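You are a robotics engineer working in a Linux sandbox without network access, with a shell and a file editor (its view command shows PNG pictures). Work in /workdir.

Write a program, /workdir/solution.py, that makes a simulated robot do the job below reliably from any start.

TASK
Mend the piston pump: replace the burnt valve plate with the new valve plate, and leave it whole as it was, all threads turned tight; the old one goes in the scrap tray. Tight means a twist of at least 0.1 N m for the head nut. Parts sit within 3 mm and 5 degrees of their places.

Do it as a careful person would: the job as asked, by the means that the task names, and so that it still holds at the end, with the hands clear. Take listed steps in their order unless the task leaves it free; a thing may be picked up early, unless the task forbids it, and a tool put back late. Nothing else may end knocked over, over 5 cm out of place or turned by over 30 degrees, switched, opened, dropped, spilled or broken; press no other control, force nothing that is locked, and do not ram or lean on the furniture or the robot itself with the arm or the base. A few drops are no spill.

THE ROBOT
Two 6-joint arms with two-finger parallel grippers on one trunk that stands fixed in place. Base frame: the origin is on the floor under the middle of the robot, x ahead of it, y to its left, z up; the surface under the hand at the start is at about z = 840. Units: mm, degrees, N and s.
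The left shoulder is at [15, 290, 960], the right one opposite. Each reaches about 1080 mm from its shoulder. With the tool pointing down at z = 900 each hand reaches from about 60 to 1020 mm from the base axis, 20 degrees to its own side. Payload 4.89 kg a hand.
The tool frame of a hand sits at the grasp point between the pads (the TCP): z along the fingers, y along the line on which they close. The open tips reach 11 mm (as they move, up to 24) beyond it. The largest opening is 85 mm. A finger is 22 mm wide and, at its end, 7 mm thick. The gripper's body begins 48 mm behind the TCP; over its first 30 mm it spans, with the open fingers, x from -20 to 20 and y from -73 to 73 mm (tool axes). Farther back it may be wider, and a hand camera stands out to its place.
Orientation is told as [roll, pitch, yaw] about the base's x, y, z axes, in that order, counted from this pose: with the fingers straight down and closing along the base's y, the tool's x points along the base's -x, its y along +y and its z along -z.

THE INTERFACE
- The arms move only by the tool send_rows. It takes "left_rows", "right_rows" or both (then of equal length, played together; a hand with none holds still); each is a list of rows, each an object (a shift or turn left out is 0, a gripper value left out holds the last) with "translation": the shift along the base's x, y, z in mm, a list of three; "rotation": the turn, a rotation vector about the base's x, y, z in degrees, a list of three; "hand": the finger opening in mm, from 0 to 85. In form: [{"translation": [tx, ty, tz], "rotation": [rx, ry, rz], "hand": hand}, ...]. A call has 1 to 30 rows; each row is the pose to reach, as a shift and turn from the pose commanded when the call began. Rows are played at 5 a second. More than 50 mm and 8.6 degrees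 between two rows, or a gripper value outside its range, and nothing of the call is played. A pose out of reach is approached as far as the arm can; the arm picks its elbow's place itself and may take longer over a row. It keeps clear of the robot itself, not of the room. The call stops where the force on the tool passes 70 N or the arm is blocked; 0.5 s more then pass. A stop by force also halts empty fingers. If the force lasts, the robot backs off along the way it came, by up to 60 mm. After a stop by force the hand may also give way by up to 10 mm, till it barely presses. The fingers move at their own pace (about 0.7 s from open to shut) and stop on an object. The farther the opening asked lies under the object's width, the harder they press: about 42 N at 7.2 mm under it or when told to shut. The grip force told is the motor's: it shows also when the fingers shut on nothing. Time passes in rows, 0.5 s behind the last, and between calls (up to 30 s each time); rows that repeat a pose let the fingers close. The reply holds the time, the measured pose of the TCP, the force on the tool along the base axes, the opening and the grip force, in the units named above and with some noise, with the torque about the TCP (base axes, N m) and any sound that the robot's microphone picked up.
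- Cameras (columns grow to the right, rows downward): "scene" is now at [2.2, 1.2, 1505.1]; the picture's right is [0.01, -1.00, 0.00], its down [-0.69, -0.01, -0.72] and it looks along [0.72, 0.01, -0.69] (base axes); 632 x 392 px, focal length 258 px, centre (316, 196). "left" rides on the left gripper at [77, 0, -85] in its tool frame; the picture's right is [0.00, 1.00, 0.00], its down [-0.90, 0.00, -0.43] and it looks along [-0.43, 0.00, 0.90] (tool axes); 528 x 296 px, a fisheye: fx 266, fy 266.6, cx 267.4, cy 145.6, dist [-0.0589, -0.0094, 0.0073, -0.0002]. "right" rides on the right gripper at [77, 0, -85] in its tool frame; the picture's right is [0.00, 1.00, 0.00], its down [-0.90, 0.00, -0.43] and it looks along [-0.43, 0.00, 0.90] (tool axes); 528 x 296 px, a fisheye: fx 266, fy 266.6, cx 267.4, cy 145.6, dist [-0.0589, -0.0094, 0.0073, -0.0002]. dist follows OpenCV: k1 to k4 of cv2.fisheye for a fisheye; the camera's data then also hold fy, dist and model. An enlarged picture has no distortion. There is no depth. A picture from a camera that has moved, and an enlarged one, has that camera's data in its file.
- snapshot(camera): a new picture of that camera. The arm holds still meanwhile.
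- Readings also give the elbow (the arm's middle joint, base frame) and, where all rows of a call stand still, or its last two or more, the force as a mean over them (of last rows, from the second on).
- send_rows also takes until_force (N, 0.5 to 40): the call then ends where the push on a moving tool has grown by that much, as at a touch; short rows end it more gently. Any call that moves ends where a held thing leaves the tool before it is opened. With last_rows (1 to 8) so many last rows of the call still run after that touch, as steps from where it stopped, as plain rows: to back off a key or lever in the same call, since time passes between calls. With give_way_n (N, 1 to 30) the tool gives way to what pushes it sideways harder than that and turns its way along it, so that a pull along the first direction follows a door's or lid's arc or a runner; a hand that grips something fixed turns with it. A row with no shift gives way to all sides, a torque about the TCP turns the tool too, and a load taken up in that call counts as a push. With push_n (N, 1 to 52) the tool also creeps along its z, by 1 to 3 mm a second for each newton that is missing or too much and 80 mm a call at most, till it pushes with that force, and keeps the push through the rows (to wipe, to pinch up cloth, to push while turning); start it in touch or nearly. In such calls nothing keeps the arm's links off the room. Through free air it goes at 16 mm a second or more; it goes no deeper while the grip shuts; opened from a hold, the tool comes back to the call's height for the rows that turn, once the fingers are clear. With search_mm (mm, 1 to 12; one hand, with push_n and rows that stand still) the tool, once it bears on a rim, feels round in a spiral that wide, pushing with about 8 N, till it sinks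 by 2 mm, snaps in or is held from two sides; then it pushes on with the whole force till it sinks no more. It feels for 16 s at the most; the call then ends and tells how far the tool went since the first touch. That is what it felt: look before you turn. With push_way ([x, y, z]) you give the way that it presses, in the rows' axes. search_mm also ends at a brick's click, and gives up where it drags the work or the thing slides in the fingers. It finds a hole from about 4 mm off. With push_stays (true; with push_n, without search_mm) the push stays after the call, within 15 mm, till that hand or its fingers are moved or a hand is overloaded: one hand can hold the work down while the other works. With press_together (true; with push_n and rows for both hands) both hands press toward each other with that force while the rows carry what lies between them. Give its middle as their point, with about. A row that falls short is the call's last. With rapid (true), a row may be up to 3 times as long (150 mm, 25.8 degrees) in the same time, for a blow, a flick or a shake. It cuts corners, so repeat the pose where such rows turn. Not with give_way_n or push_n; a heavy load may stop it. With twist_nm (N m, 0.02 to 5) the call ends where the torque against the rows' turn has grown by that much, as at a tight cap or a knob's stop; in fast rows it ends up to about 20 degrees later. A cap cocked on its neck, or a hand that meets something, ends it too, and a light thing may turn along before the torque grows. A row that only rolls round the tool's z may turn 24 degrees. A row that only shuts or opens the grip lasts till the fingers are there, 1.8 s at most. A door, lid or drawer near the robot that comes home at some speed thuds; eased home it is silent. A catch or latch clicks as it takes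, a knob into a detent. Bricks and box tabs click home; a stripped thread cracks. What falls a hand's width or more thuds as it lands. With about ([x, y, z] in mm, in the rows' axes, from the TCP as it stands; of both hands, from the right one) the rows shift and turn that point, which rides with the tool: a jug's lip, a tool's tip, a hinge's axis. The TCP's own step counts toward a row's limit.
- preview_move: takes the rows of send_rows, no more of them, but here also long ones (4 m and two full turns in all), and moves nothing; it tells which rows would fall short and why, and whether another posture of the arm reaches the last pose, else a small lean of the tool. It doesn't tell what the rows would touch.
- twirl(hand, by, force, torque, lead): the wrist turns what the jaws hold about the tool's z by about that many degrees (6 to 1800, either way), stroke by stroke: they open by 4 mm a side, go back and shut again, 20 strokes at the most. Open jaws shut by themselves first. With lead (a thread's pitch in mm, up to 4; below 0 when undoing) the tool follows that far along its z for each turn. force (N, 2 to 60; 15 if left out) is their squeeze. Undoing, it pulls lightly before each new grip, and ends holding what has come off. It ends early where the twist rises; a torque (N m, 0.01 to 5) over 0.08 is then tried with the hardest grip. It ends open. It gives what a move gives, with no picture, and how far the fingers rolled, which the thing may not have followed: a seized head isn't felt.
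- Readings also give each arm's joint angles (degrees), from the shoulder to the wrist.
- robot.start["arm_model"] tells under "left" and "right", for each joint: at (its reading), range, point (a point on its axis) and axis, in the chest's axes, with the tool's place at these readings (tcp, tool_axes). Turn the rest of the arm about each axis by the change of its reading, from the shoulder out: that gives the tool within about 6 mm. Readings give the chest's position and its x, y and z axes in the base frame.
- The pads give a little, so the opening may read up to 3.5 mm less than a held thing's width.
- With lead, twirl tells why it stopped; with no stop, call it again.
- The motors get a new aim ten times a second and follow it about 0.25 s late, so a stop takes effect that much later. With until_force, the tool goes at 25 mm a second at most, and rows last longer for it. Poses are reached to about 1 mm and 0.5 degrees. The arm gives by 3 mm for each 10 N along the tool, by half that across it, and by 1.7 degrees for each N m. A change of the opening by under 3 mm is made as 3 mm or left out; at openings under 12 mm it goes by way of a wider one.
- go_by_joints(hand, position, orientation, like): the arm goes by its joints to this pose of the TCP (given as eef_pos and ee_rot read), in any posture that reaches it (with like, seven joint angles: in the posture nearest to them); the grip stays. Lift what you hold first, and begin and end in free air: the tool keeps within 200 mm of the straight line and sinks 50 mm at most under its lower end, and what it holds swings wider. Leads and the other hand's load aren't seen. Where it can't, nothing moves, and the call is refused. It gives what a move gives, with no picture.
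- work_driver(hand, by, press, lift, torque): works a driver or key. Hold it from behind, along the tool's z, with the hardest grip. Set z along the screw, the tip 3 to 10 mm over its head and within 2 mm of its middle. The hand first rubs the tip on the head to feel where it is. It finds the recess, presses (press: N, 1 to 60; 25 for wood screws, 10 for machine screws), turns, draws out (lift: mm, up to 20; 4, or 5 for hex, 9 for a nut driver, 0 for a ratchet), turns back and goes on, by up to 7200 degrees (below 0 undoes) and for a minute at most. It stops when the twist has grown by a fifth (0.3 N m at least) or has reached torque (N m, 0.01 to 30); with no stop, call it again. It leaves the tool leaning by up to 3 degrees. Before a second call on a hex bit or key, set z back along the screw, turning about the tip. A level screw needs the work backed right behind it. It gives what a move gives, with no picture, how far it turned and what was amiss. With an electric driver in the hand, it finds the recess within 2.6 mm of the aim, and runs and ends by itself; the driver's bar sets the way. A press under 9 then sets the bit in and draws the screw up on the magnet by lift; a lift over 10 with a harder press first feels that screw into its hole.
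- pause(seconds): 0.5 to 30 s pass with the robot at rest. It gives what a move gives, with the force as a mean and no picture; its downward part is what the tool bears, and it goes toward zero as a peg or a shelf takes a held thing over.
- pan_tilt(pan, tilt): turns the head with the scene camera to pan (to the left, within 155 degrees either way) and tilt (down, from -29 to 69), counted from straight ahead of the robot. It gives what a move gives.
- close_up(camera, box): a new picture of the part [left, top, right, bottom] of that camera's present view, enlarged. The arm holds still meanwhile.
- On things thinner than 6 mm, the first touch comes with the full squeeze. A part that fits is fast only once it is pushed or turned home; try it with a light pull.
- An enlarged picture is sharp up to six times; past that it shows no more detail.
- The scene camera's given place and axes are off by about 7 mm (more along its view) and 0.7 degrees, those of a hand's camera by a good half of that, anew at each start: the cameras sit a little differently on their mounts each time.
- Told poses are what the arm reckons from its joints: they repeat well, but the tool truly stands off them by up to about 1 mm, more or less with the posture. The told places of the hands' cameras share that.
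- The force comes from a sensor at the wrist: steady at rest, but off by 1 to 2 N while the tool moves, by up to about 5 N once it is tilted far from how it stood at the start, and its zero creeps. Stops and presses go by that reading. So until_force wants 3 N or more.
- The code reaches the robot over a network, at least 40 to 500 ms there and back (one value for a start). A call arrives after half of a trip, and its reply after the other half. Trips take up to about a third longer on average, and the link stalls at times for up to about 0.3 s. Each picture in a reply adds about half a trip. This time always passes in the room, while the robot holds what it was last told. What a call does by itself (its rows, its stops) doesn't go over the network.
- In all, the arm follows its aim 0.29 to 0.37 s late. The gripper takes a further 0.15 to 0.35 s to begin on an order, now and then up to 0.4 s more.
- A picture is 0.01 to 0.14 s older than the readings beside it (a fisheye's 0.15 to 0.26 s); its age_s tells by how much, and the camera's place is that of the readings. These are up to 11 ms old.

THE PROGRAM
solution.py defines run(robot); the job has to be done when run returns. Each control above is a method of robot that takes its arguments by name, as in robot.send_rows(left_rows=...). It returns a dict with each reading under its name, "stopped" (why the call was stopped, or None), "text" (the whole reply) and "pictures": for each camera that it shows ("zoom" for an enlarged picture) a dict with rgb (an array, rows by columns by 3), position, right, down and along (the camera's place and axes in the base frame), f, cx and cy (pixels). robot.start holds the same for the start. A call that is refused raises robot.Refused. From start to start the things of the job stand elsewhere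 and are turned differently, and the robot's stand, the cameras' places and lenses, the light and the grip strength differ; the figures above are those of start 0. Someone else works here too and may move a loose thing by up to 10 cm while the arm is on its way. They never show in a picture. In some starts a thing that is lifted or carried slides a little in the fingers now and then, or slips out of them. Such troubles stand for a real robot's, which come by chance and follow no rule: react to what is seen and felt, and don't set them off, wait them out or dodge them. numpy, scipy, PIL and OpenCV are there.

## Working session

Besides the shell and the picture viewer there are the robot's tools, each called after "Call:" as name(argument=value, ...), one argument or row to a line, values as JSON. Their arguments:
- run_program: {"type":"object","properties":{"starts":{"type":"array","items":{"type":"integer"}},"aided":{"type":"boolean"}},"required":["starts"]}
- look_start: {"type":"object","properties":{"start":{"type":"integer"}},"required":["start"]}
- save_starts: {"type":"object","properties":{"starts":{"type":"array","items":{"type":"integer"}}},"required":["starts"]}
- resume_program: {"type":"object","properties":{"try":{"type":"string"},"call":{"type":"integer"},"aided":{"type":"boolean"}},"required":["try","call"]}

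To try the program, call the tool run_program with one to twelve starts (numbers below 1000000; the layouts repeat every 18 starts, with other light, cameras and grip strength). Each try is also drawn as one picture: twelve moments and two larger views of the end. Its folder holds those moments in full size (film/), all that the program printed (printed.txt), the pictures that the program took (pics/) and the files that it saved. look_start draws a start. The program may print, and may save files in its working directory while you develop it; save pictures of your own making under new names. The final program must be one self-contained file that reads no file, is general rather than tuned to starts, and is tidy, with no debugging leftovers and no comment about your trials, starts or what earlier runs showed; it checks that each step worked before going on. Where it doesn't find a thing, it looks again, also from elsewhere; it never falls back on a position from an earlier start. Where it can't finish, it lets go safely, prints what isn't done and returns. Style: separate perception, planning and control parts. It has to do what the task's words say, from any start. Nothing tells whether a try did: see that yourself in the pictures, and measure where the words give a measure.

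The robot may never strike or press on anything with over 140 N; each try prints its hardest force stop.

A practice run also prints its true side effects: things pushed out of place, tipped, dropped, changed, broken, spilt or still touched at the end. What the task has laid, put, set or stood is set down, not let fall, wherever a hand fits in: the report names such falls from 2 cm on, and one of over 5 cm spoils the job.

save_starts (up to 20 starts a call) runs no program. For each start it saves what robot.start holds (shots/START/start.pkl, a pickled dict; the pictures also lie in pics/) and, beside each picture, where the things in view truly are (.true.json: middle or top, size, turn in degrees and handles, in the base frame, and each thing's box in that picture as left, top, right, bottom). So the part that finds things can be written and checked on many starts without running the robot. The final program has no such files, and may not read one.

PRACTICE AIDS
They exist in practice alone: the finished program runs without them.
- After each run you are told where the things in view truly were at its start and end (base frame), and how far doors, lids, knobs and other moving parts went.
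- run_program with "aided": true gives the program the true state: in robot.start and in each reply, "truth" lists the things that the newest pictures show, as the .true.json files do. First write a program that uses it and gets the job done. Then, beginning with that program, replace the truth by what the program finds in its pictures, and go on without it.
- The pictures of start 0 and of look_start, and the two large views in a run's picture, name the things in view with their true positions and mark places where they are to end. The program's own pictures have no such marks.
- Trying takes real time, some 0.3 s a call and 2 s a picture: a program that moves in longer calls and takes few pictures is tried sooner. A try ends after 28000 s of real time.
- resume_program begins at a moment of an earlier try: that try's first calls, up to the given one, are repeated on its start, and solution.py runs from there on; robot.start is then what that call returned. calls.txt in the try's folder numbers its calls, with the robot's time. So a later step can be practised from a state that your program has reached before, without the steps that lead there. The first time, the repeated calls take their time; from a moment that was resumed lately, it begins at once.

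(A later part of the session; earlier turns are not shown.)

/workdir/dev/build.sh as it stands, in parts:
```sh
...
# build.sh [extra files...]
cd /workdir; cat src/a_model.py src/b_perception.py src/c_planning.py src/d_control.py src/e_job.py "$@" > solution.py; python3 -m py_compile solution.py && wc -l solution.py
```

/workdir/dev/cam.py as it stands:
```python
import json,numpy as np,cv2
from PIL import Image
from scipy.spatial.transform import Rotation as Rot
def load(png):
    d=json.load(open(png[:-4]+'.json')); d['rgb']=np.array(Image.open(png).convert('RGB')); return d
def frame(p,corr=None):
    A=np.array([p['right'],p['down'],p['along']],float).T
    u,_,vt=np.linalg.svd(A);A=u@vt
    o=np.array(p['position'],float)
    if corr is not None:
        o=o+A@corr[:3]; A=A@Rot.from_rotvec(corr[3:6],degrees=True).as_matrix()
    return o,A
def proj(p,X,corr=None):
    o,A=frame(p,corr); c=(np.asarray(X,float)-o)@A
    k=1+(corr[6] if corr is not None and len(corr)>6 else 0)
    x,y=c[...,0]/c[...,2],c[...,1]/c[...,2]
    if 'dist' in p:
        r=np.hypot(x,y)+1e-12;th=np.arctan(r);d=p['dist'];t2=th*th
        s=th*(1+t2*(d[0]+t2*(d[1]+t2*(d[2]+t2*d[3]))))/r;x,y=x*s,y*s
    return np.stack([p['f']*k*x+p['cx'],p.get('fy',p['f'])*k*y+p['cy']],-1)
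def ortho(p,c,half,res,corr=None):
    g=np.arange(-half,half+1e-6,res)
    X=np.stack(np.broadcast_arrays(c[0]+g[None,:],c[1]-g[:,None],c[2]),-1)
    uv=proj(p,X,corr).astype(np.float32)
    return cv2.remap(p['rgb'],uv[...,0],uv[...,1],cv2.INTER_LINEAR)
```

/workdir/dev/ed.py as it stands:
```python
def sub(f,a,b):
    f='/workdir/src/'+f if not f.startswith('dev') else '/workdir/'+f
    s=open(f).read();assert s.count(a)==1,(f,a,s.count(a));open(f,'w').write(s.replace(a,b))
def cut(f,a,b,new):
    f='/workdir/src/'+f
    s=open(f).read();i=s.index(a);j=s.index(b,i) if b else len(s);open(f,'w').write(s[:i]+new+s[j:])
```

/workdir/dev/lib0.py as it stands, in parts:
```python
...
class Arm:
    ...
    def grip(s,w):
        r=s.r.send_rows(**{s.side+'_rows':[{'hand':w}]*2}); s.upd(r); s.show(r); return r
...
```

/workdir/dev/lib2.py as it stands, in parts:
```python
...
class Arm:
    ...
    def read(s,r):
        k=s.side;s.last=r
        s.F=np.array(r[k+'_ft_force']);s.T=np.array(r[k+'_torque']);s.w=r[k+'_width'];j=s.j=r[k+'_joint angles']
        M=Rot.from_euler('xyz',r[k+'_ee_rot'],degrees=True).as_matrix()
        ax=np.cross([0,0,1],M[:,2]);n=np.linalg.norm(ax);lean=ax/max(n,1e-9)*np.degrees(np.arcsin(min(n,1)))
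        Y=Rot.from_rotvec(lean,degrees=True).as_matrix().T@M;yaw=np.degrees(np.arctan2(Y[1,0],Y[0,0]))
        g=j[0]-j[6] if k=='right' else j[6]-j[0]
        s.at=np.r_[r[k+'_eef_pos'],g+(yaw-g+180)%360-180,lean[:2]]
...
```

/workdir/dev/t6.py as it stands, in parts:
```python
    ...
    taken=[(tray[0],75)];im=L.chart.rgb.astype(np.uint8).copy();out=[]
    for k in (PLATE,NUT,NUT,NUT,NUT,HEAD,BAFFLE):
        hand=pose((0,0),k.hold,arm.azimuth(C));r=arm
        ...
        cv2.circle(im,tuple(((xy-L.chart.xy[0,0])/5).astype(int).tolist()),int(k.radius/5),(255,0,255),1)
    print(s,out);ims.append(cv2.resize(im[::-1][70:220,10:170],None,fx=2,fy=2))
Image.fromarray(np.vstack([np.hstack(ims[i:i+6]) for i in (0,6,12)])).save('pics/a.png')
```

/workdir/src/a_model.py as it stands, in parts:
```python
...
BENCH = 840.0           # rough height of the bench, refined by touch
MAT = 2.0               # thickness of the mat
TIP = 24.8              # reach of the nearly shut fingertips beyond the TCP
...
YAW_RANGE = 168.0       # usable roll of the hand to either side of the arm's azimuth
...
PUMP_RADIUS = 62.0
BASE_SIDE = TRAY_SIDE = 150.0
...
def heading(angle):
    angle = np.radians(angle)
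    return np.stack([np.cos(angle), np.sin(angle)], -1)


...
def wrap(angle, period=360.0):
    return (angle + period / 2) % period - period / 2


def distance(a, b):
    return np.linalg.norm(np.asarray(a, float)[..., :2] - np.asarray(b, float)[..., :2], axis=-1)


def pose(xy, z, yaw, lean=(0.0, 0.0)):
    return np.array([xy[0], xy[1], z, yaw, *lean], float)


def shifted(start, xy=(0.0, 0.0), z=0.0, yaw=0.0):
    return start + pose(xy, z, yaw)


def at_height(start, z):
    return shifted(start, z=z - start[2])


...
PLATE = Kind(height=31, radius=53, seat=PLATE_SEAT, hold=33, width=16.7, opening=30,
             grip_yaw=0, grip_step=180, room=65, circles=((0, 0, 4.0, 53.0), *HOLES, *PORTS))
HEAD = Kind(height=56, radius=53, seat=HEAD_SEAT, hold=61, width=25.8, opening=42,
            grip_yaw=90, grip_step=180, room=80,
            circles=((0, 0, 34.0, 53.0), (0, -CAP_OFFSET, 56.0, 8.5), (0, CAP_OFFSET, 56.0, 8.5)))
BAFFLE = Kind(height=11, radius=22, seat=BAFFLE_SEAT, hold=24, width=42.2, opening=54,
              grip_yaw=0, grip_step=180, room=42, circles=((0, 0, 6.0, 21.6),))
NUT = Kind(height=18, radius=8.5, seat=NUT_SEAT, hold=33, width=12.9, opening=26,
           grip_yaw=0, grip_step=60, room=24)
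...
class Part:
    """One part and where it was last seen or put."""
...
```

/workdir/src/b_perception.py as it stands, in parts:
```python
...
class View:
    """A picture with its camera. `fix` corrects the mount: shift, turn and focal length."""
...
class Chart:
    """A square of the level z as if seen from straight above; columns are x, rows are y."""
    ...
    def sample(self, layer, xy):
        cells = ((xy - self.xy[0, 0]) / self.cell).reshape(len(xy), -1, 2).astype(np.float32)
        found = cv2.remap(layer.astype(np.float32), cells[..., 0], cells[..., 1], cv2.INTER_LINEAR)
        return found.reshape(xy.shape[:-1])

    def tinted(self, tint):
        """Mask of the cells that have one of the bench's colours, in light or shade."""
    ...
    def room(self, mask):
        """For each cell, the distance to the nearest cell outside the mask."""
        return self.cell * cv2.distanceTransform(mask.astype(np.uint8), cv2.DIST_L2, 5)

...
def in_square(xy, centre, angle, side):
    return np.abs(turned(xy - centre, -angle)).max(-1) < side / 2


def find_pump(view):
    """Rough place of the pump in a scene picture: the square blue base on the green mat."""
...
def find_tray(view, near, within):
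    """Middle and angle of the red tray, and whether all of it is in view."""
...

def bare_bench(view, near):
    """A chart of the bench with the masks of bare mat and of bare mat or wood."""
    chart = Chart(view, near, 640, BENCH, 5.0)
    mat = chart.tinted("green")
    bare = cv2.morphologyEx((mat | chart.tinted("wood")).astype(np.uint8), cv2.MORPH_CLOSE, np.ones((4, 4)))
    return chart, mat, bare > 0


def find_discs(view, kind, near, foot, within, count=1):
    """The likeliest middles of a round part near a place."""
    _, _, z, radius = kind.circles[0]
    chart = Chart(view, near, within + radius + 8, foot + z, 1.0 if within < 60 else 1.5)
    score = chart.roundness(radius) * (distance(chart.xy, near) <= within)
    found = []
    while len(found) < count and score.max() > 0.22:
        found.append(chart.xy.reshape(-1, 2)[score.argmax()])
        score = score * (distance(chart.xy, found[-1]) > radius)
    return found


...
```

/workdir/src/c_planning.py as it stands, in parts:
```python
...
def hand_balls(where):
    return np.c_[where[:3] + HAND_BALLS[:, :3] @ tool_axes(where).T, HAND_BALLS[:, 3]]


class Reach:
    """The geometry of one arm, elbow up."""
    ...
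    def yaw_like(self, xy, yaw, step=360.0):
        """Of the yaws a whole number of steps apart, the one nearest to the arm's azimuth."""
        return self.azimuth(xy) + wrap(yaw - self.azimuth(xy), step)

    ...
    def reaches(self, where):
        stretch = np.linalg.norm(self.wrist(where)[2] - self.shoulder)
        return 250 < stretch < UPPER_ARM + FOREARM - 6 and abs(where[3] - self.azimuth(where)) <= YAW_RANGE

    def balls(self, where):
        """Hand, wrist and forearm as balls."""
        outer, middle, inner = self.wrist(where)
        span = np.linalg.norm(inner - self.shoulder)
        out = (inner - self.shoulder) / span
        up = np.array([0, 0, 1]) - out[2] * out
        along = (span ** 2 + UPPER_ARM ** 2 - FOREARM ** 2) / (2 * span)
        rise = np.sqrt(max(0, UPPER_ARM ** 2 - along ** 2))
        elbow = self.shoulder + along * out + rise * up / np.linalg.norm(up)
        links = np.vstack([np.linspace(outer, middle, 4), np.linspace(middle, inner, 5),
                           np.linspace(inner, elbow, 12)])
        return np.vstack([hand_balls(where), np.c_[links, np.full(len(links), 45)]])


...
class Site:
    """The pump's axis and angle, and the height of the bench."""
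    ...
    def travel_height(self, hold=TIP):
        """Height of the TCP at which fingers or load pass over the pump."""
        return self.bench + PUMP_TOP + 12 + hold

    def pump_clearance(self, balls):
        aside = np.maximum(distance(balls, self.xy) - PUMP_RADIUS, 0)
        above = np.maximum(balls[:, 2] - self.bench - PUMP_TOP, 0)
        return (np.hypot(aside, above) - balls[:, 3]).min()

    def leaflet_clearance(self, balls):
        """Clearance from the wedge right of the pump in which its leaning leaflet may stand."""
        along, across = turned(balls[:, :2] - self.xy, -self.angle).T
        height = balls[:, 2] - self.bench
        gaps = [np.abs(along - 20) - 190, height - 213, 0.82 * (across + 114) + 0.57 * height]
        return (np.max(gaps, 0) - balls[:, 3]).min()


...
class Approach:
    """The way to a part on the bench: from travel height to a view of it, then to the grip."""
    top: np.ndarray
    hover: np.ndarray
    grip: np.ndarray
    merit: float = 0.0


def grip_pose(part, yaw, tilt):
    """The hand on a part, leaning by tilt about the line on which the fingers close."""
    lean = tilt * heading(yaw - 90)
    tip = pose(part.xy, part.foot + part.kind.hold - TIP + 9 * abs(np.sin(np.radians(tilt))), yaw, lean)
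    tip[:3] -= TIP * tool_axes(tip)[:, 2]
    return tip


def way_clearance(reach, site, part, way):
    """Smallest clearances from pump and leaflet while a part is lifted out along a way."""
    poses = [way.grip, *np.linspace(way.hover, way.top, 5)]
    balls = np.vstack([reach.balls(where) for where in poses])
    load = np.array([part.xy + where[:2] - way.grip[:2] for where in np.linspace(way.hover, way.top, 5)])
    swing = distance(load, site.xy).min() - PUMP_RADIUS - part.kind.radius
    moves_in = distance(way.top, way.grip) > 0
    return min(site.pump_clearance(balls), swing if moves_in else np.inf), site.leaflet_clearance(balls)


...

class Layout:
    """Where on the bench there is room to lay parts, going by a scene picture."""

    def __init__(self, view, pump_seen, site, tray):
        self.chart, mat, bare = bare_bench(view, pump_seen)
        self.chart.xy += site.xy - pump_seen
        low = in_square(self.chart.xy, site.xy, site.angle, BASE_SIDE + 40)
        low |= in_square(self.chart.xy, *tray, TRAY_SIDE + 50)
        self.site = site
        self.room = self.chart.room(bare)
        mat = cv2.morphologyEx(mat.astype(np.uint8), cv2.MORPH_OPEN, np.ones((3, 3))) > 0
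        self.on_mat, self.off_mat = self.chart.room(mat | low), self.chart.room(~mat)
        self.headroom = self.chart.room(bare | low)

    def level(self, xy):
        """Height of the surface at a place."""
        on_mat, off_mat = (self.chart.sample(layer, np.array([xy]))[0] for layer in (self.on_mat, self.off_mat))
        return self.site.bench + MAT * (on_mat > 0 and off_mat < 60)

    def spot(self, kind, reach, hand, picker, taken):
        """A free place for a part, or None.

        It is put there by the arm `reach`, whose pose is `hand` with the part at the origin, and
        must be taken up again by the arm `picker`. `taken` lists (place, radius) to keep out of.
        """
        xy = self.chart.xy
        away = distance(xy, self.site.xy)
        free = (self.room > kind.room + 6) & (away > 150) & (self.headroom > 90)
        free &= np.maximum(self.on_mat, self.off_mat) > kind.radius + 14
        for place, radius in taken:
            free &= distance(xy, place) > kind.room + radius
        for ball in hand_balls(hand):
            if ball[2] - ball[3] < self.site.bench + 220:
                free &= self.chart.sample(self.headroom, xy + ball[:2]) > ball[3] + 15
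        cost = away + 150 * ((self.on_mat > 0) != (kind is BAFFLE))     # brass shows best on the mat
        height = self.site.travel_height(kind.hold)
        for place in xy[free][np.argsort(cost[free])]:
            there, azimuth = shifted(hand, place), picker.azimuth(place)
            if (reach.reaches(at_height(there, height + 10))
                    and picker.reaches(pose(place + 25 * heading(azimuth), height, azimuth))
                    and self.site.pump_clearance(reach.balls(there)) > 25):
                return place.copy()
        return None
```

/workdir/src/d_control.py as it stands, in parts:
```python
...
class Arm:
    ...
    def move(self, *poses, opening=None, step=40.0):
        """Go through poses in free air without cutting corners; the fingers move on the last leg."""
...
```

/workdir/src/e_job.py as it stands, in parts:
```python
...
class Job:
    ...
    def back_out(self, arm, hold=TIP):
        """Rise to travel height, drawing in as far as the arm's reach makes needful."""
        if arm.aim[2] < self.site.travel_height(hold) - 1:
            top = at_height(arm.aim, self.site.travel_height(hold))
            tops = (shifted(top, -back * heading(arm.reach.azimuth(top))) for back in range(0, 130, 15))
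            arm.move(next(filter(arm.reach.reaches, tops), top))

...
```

View /workdir/pics/a.png

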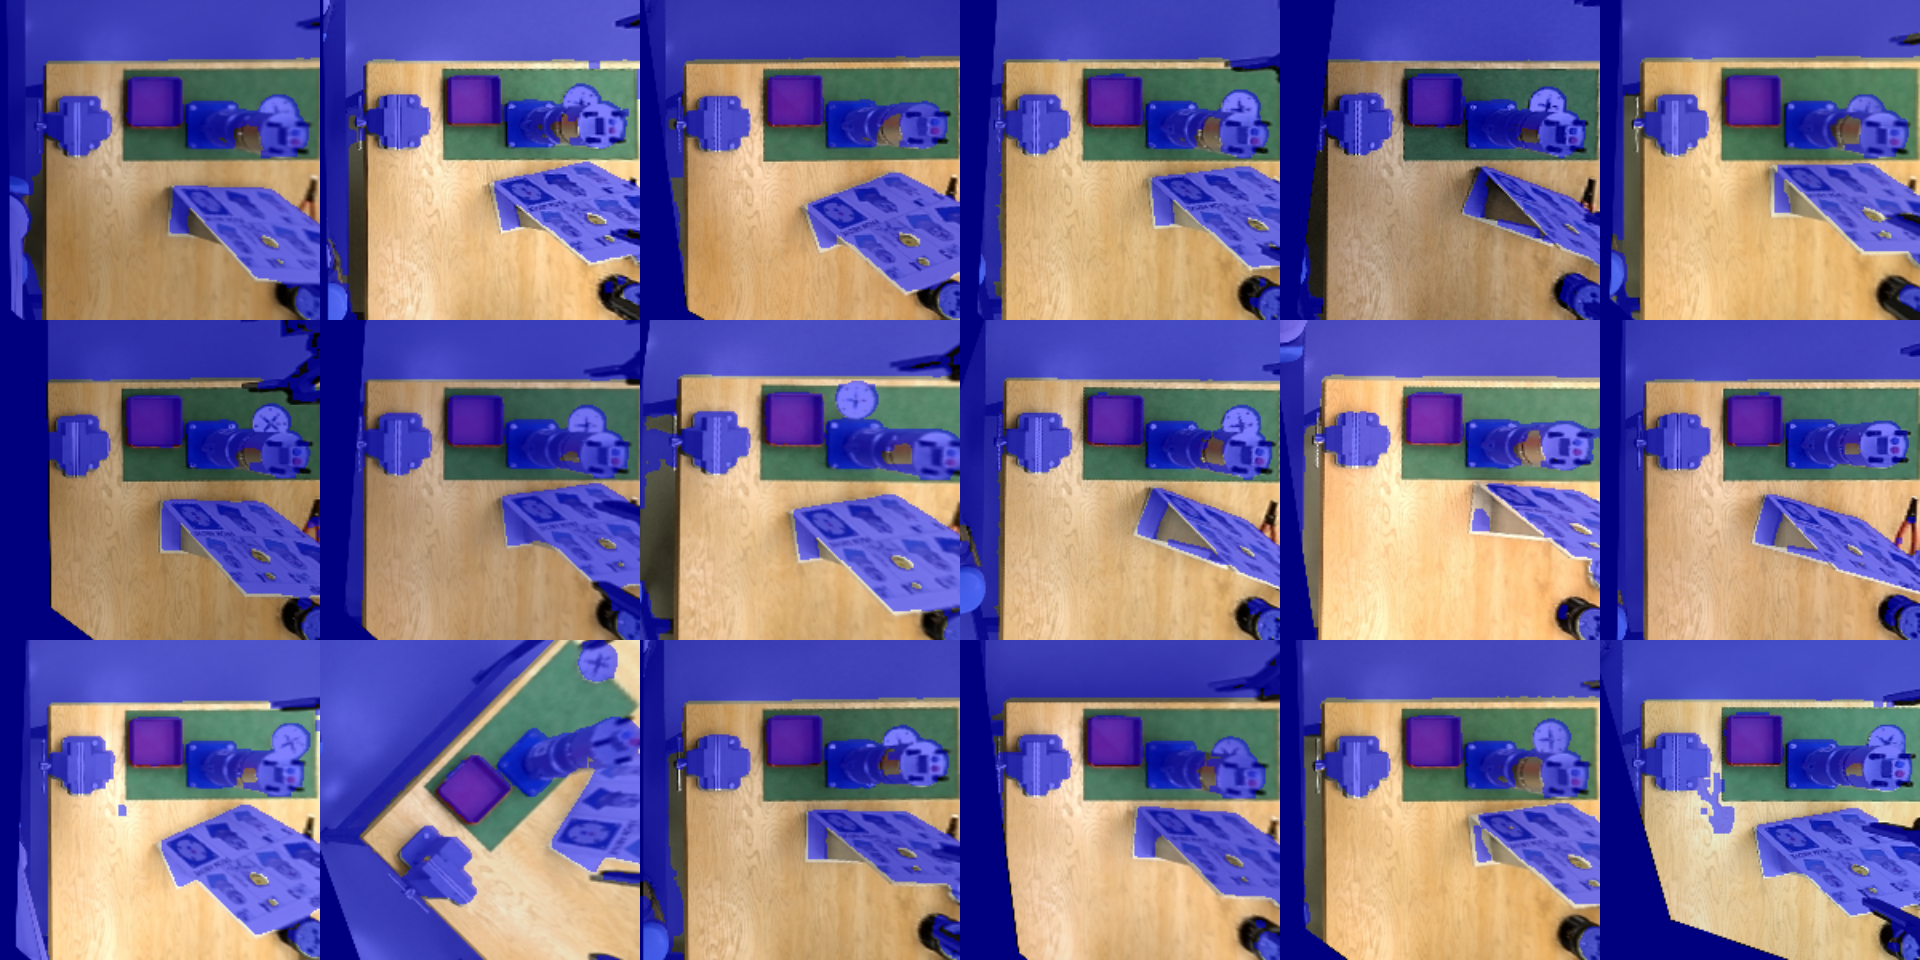

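```bash
cd /workdir && cat > /tmp/e1.py <<'EOF'
import sys;sys.path.insert(0,'/workdir/dev')
from ed import *
cut('b_perception.py','def bare_bench','def find_discs','''def bare_bench(view, near):
    """A chart of the bench with the masks of bare mat and of bare mat or wood."""
    chart = Chart(view, near, 640, BENCH, 5.0)
    mat = chart.tinted("green")
    bare = cv2.morphologyEx((mat | chart.tinted("wood")).astype(np.uint8), cv2.MORPH_CLOSE, np.ones((4, 4))) > 0
    pale = (chart.rgb.min(2) > 150) & (chart.rgb[..., 0] > 1.03 * chart.rgb[..., 2])
    glare = pale & (chart.room(bare | pale) > 30)       # paper is pale too, but has print close by
    return chart, cv2.morphologyEx(mat.astype(np.uint8), cv2.MORPH_OPEN, np.ones((3, 3))) > 0, bare | glare


''')
cut('c_planning.py','class Layout',None,'''class Layout:
    """Where on the bench there is room to lay parts, going by a scene picture."""

    def __init__(self, view, pump_seen, site, tray):
        self.chart, mat, bare = bare_bench(view, pump_seen)
        self.chart.xy += site.xy - pump_seen
        low = in_square(self.chart.xy, site.xy, site.angle, BASE_SIDE + 40)
        low |= in_square(self.chart.xy, *tray, TRAY_SIDE + 50)
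        self.site, self.eye = site, view.origin
        self.room, self.headroom = self.chart.room(bare), self.chart.room(bare | low)
        self.on_mat, self.off_mat = self.chart.room(mat | low), self.chart.room(~mat)

    def level(self, xy):
        """Height of the surface at a place."""
        on_mat, off_mat = (self.chart.sample(layer, np.array([xy]))[0] for layer in (self.on_mat, self.off_mat))
        return self.site.bench + MAT * (on_mat > 0 and off_mat < 60)

    def clearance(self, xy, z):
        """Free radius round points at the height z: bare bench lies under them or is seen behind them."""
        scale = (self.eye[2] - self.site.bench) / (self.eye[2] - z)
        behind = self.eye[:2] + scale * (xy - self.eye[:2])
        return np.maximum(self.chart.sample(self.headroom, xy), self.chart.sample(self.headroom, behind) / scale / 1.4)

    def spot(self, kind, reach, hand, picker, taken):
        """A free place for a part, or None. A wide margin round it is preferred to a narrow one.

        It is put there by the arm `reach`, whose pose is `hand` with the part at the origin, and
        must be taken up again by the arm `picker`. `taken` lists (place, radius) to keep out of.
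        """
        xy, site = self.chart.xy, self.site
        away = distance(xy, site.xy)
        margins = [self.room - kind.room + 10, self.headroom - 65, away - 135,
                   np.maximum(self.on_mat, self.off_mat) - kind.radius - 5]
        margins += [distance(xy, place) - kind.room - radius + 10 for place, radius in taken]
        margins += [self.clearance(xy + ball[:2], site.bench + ball[2]) - ball[3]
                    for ball in hand_balls(hand) if ball[2] - ball[3] < 220]
        margin = np.min(margins, 0)
        cost = away + 12 * np.maximum(25 - margin, 0)
        cost += 400 * ((self.on_mat > 0) != (kind is BAFFLE))     # brass shows best on the mat, steel on wood
        height = site.travel_height(kind.hold)
        for place in xy[margin > 5][np.argsort(cost[margin > 5])]:
            there, azimuth = shifted(hand, place, site.bench), picker.azimuth(place)
            load = np.linspace([*site.xy, height - kind.hold, kind.room], [*place, height - kind.hold, kind.room], 12)
            if (reach.reaches(at_height(there, height + 10))
                    and picker.reaches(pose(place + 10 * heading(azimuth), height, azimuth))
                    and site.pump_clearance(reach.balls(there)) > 25
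                    and site.leaflet_clearance(load) > -kind.room / 2):
                return place.copy()
        return None


''')
EOF
python3 /tmp/e1.py; tail -3 src/c_planning.py | cat -A | tail -3
python3 - <<'EOF'
s=open('/workdir/dev/t6.py').read()
s=s.replace("(PLATE,NUT,NUT,NUT,NUT,HEAD,BAFFLE)","(HEAD,BAFFLE,PLATE,NUT,NUT,NUT,NUT)").replace("[70:220,10:170]","[80:230,0:160]")
open('/workdir/dev/t6.py','w').write(s)
EOF
time python3 dev/t6.py
```

```text
        return None$
$
$
0 [(-195, -185, 0), (-150, -55, 2), (-345, -240, 0), (-225, -300, 0), (-305, -150, 0), (-285, -325, 0), (-290, -390, 0)]
1 [(-190, -185, 0), (-150, -55, 2), (-345, -230, 0), (-255, -285, 0), (-295, -140, 0), (-315, -330, 0), (-430, -165, 0)]
2 [(-195, -190, 0), (-150, -55, 2), (-350, -230, 0), (-90, -140, 0), (-260, -290, 0), (-300, -145, 0), (-315, -330, 0)]
3 [(-135, -185, 0), (-150, -50, 2), (-295, -230, 0), (-245, -140, 0), (-205, -285, 0), (-250, -330, 0), (-385, -175, 0)]
4 [(-145, -190, 0), (-170, -55, 2), (-285, -270, 0), (-255, -145, 0), (-315, -165, 0), (-375, -185, 0), (-255, -370, 0)]
5 [(-190, -185, 0), (-150, -50, 2), (-340, -240, 0), (-300, -145, 0), (-225, -300, 0), (-285, -330, 0), (-430, -180, 0)]
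6 [(-230, -190, 0), (-150, -60, 2), (-300, -335, 0), (-350, -175, 0), (-345, -240, 0), (-270, -95, 0), (-290, -440, 0)]
7 [(-165, -185, 0), (-150, -50, 2), (-315, -240, 0), (-275, -140, 0), (-220, -290, 0), (-265, -335, 0), (-400, -180, 0)]
8 [(-255, -185, 0), (-150, -50, 2), (-310, -335, 0), (-375, -175, 0), (-165, -120, 0), (-365, -240, 0), (-440, -175, 0)]
9 [(-165, -185, 0), (-150, -50, 2), (-310, -255, 0), (-275, -130, 0), (-225, -315, 0), (-370, -170, 0), (-275, -355, 0)]
10 [(-125, -180, 0), (-160, -50, 2), (-275, -235, 0), (-235, -135, 0), (-295, -135, 0), (-355, -155, 0), (-380, -215, 0)]
11 [(-230, -190, 0), (-150, -55, 2), (-325, -320, 0), (-345, -160, 0), (-365, -220, 0), (-405, -165, 0), (-405, -260, 0)]
12 [(-220, -185, 0), (-150, -55, 2), (-280, -335, 0), (-125, -130, 0), (-80, -120, 0), (-340, -175, 0), (-330, -240, 0)]
13 [(198, 92, 2), (-145, -67, 2), None, (-173, -145, 0), (-255, -163, 0), (-124, -131, 0), (-290, 134, 0)]
14 [(-210, -190, 0), (-150, -55, 2), (-365, -240, 0), (-260, -300, 0), (-320, -150, 0), (-315, -330, 0), (-435, -165, 0)]
15 [(-185, -185, 0), (-150, -55, 2), (-335, -240, 0), (-225, -300, 0), (-295, -150, 0), (-280, -335, 0), (-270, -110, 0)]
16 [(-130, -190, 0), (-150, -55, 2), (-295, -235, 0), (-240, -145, 0), (-205, -290, 0), (-295, -135, 0), (-255, -335, 0)]
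17 [(-245, -195, 0), (-150, -55, 2), (-330, -335, 0), (-365, -185, 0), (-380, -245, 0), (-415, -165, 0), (-250, -295, 0)]
real	0m16.387s
user	0m15.772s
sys	0m0.267s
```

View /workdir/pics/a.png

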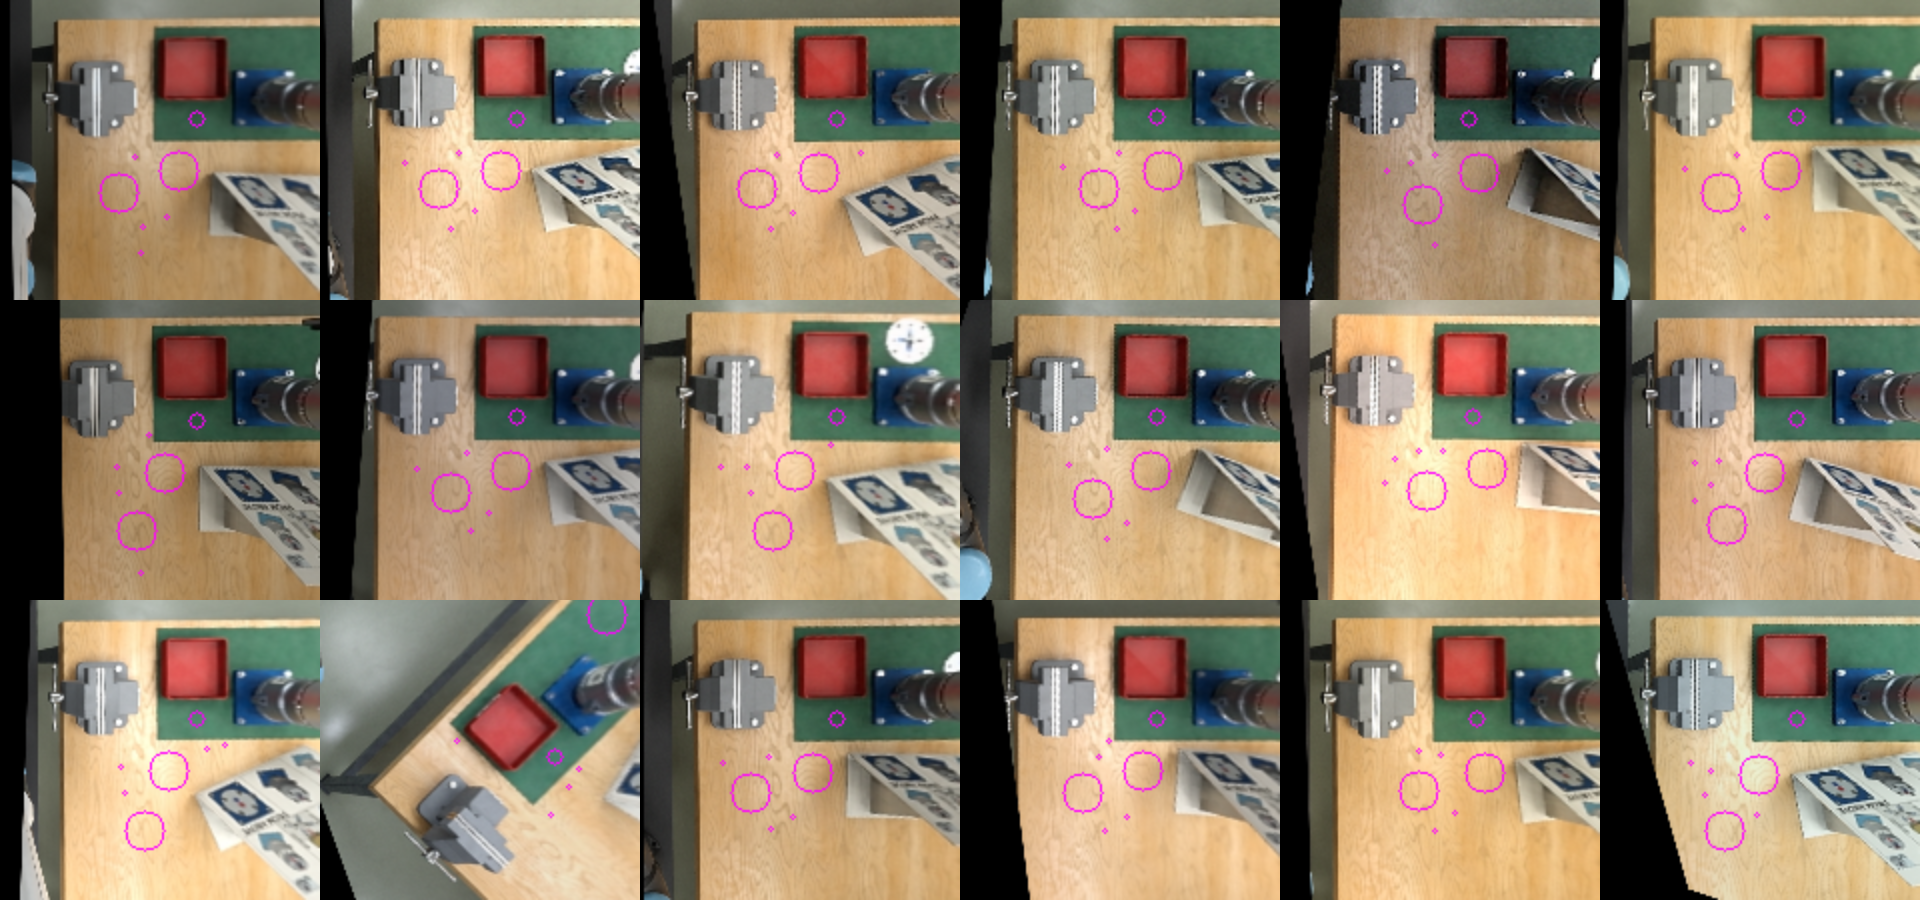

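```bash
cd /workdir && cat > dev/t8.py <<'EOF'
import sys,glob,pickle;sys.path.insert(0,'dev')
from cam import load
from PIL import Image
exec(''.join(open(f'src/{n}.py').read() for n in ('a_model','b_perception','c_planning')))
st=pickle.load(open('shots/13/start.pkl','rb'))
print(st['chest position'],st['chest axes'],st['arm_model']['left']['point'][0])
R={s:Reach(s,st) for s in ('left','right')}
p=load(f'shots/13/pics/000_scene.png');v=View(p)
C=np.array([795,230.]);a=45
seen=find_pump(v);tr=find_tray(v,seen,300);site=Site(C,a,840);tray=(tr[0]+C-seen,tr[1])
L=Layout(v,seen,site,tray);arm=R['left'];xy=L.chart.xy
im=L.chart.rgb.astype(np.uint8).copy()
for z,c in ((1077,(255,0,0)),(1105,(0,0,255)),(900,(0,255,0))):
    ok=np.array([[arm.reaches(pose(q,z,arm.azimuth(q))) for q in row] for row in xy]).astype(np.uint8)
    im[cv2.morphologyEx(ok,cv2.MORPH_GRADIENT,np.ones((2,2)))>0]=c
ok=np.array([[R['right'].reaches(pose(q,1105,R['right'].azimuth(q))) for q in row] for row in xy]).astype(np.uint8)
im[cv2.morphologyEx(ok,cv2.MORPH_GRADIENT,np.ones((2,2)))>0]=(255,255,0)
Image.fromarray(cv2.resize(im[::-1],None,fx=3.5,fy=3.5)).save('pics/a.png')
EOF
python3 dev/t8.py
```

```text
[0.0, -0.0, 960.0] [[1.0, 0.0004, 0.0], [-0.0004, 1.0, 0.0], [0.0, 0.0, 1.0]] [60.0, 420.0, 0.0]
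```

View /workdir/pics/a.png

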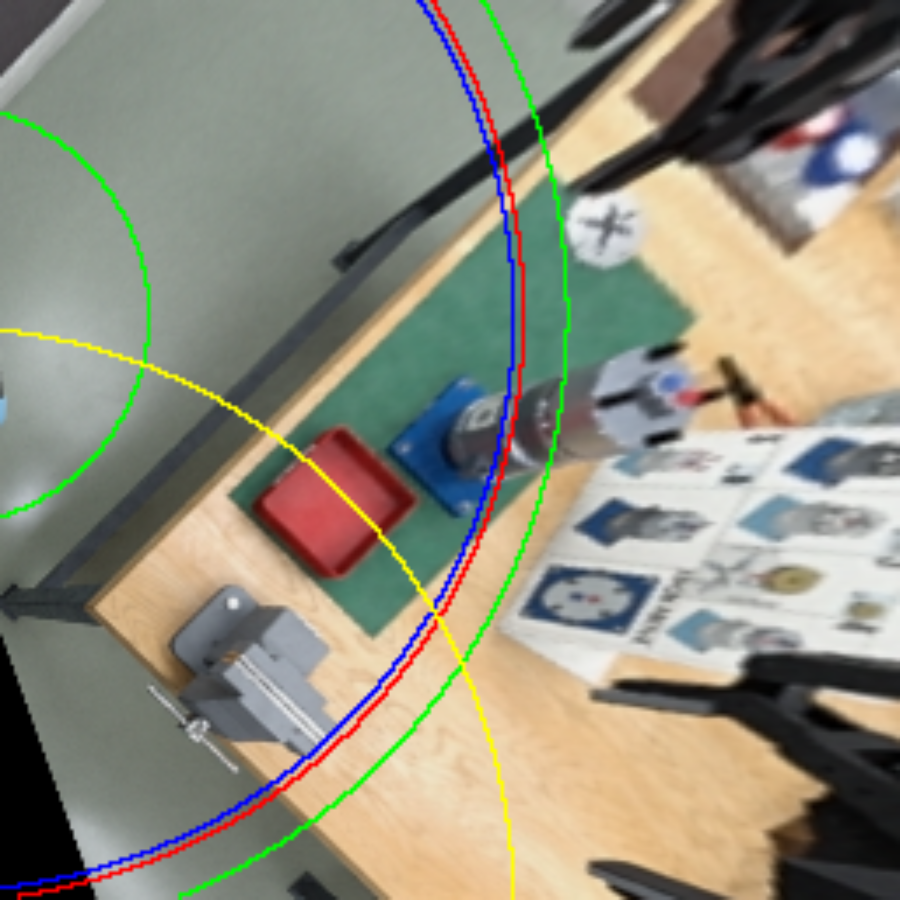

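```bash
cd /workdir && cat > /tmp/e2.py <<'EOF'
import sys;sys.path.insert(0,'/workdir/dev')
from ed import *
cut('c_planning.py','def way_clearance','class Layout','''def way_to(reach, site, part, grip):
    """The way down to a grip on a part, drawn in at the top as far as the reach needs; None if blocked."""
    kind = part.kind
    hover = shifted(grip, z=kind.height + TIP - kind.hold + 38)
    top = reach.drawn_in(at_height(grip, site.travel_height(grip[2] - part.foot)))
    if top is None or not reach.reaches(hover):
        return None
    slope = np.linspace(hover, top, 5)
    balls = np.vstack([reach.balls(where) for where in (grip, *slope)])
    pump = site.pump_clearance(balls)
    if distance(top, grip) > 0:
        load = part.xy + slope[:, :2] - grip[:2]
        pump = min(pump, distance(load, site.xy).min() - PUMP_RADIUS - kind.radius)
    return Approach(top, hover, grip, pump, site.leaflet_clearance(balls)) if pump > 3 else None


def plan_approach(reach, site, part, leaning=False):
    """The clearest and most upright way to a part on the bench, or None if there is none.

    A leaning hand reaches farther, and may take a plate by any two flats of its post.
    """
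    kind, ways = part.kind, []
    azimuth = reach.azimuth(part.xy)
    for turn in np.arange(0, 360, 60 if leaning else kind.grip_step):
        yaw = reach.yaw_like(part.xy, part.angle + kind.grip_yaw + turn)
        on_pump = wrap(site.angle + kind.grip_yaw + turn - reach.azimuth(site.xy))
        if not leaning and abs(on_pump) > YAW_RANGE:
            continue
        for tilt in np.arange(-40, 41, 2.5) if leaning and abs(yaw - azimuth) < 155 else [0.0]:
            way = way_to(reach, site, part, grip_pose(part, yaw, tilt))
            if way:
                way.merit = min(way.pump, 30) + 0.5 * min(way.leaflet, 10) - 0.3 * abs(tilt) - 0.02 * abs(yaw - azimuth)
                ways.append(way)
    return max(ways, key=lambda way: way.merit, default=None)


''')
sub('c_planning.py','''    grip: np.ndarray
    merit''','''    grip: np.ndarray
    pump: float             # smallest clearances on the way
    leaflet: float
    merit''')
sub('c_planning.py','''    def balls(self, where):''','''    def drawn_in(self, where):
        """The pose, drawn toward the shoulder until the arm reaches it; None if that takes too much."""
        poses = (shifted(where, -back * heading(self.azimuth(where))) for back in range(0, 130, 15))
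        return next(filter(self.reaches, poses), None)

    def balls(self, where):''')
cut('c_planning.py','    def spot(',None,'''    def spot(self, kind, reach, hand, picker, taken):
        """A free place for a part, or None. A wide margin round it is preferred to a narrow one.

        It is put there by the arm `reach`, whose pose is `hand` with the part at the origin, and
        must be taken up again by the arm `picker`. `taken` lists (place, radius) to keep out of.
        """
        xy, site = self.chart.xy, self.site
        away, stretch = distance(xy, site.xy), distance(xy, picker.shoulder)
        margins = [self.room - kind.room + 10, self.headroom - 65, away - 135, 900 - stretch,
                   np.maximum(self.on_mat, self.off_mat - 10) - kind.radius - 5]
        margins += [distance(xy, place) - kind.room - radius + 10 for place, radius in taken]
        margins += [self.clearance(xy + ball[:2], site.bench + ball[2]) - ball[3]
                    for ball in hand_balls(hand) if ball[2] - ball[3] < 220]
        margin = np.min(margins, 0)
        cost = away + 20 * np.maximum(25 - margin, 0) + 3 * np.maximum(stretch - 800, 0)
        cost += 400 * ((self.on_mat > 0) != (kind is BAFFLE))     # brass shows best on the mat, steel on wood
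        for place in xy[margin > 5][np.argsort(cost[margin > 5])]:
            there = Part("", kind, place.copy(), site.bench, 0.0)
            farther = Part("", kind, place + 10 * heading(picker.azimuth(place)), site.bench, 0.0)
            ways = [way_to(reach, site, there, shifted(hand, place, site.bench)),
                    way_to(picker, site, farther, grip_pose(farther, picker.azimuth(place), 0))]
            load = np.linspace(*([*end, site.travel_height(0), kind.radius] for end in (site.xy, place)), 12)
            if all(way and way.pump > 25 for way in ways) and site.leaflet_clearance(load) > -20:
                return there.xy
        return None


''')
sub('e_job.py','''            tops = (shifted(top, -back * heading(arm.reach.azimuth(top))) for back in range(0, 130, 15))
            arm.move(next(filter(arm.reach.reaches, tops), top))''','''            within = arm.reach.drawn_in(top)
            arm.move(top if within is None else within)''')
EOF
python3 /tmp/e2.py; time python3 dev/t6.py
```

```text
0 [(-195, -195, 0), (-150, -55, 2), (-350, -240, 0), (-200, -315, 0), (-260, -295, 0), (-305, -150, 0), (-185, -380, 0)]
1 [(-190, -195, 0), (-150, -55, 2), (-345, -235, 0), (-295, -145, 0), (-425, -165, 0), (-260, -295, 0), (-390, -330, 0)]
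2 [(-200, -200, 0), (-150, -55, 2), (-355, -240, 0), (-90, -145, 0), (-305, -150, 0), (-270, -300, 0), (-400, -335, 0)]
3 [(-135, -195, 0), (-150, -55, 2), (-295, -230, 0), (-120, -315, 0), (-200, -295, 0), (-80, -370, 0), (-170, -355, 0)]
4 [(-150, -200, 0), (-170, -55, 2), (-315, -240, 0), (-260, -150, 0), (-140, -320, 0), (-215, -300, 0), (-90, -360, 0)]
5 [(-190, -195, 0), (-150, -50, 2), (-345, -240, 0), (-300, -145, 0), (5, -350, 0), (-170, -315, 0), (-60, -360, 0)]
6 [(-230, -200, 0), (-150, -60, 2), (-330, -325, 0), (-225, -320, 0), (-350, -175, 0), (-35, -415, 0), (-100, -415, 0)]
7 [(-165, -195, 0), (-150, -55, 2), (-320, -240, 0), (-275, -145, 0), (-145, -315, 0), (-215, -305, 0), (-120, -375, 0)]
8 [(-255, -195, 0), (-150, -50, 2), (-415, -220, 0), (-240, -315, 0), (-305, -305, 0), (-220, -380, 0), (-50, -445, 0)]
9 [(-170, -195, 0), (-150, -50, 2), (-320, -255, 0), (-280, -140, 0), (-160, -315, 0), (-225, -305, 0), (-105, -365, 0)]
10 [(-150, -190, 0), (-150, -50, 2), (-310, -215, 0), (-285, -120, 0), (-400, -160, 0), (-230, -285, 0), (-350, -315, 0)]
11 [(-235, -200, 0), (-150, -55, 2), (-375, -280, 0), (-350, -160, 0), (-275, -315, 0), (-405, -180, 0), (-315, -365, 0)]
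12 [(-225, -195, 0), (-150, -55, 2), (-305, -335, 0), (-345, -175, 0), (-200, -340, 0), (-350, -240, 0), (-180, -400, 0)]
13 [(-209, -202, 0), (194, 103, 2), None, (-148, -71, 2), (-120, -141, 0), (-290, 134, 0), (-212, -71, 2)]
14 [(-210, -200, 0), (-150, -55, 2), (-365, -240, 0), (-315, -150, 0), (-280, -300, 0), (-435, -165, 0), (-405, -340, 0)]
15 [(-190, -195, 0), (-150, -55, 2), (-345, -245, 0), (-165, -315, 0), (15, -370, 0), (-50, -375, 0), (-115, -360, 0)]
16 [(-130, -200, 0), (-150, -55, 2), (-295, -235, 0), (-110, -320, 0), (-235, -150, 0), (-195, -300, 0), (-70, -375, 0)]
17 [(-245, -200, 0), (-150, -55, 2), (-360, -310, 0), (-365, -185, 0), (-255, -320, 0), (-415, -165, 0), (-400, -225, 0)]
real	0m11.456s
user	0m11.304s
sys	0m0.213s
```

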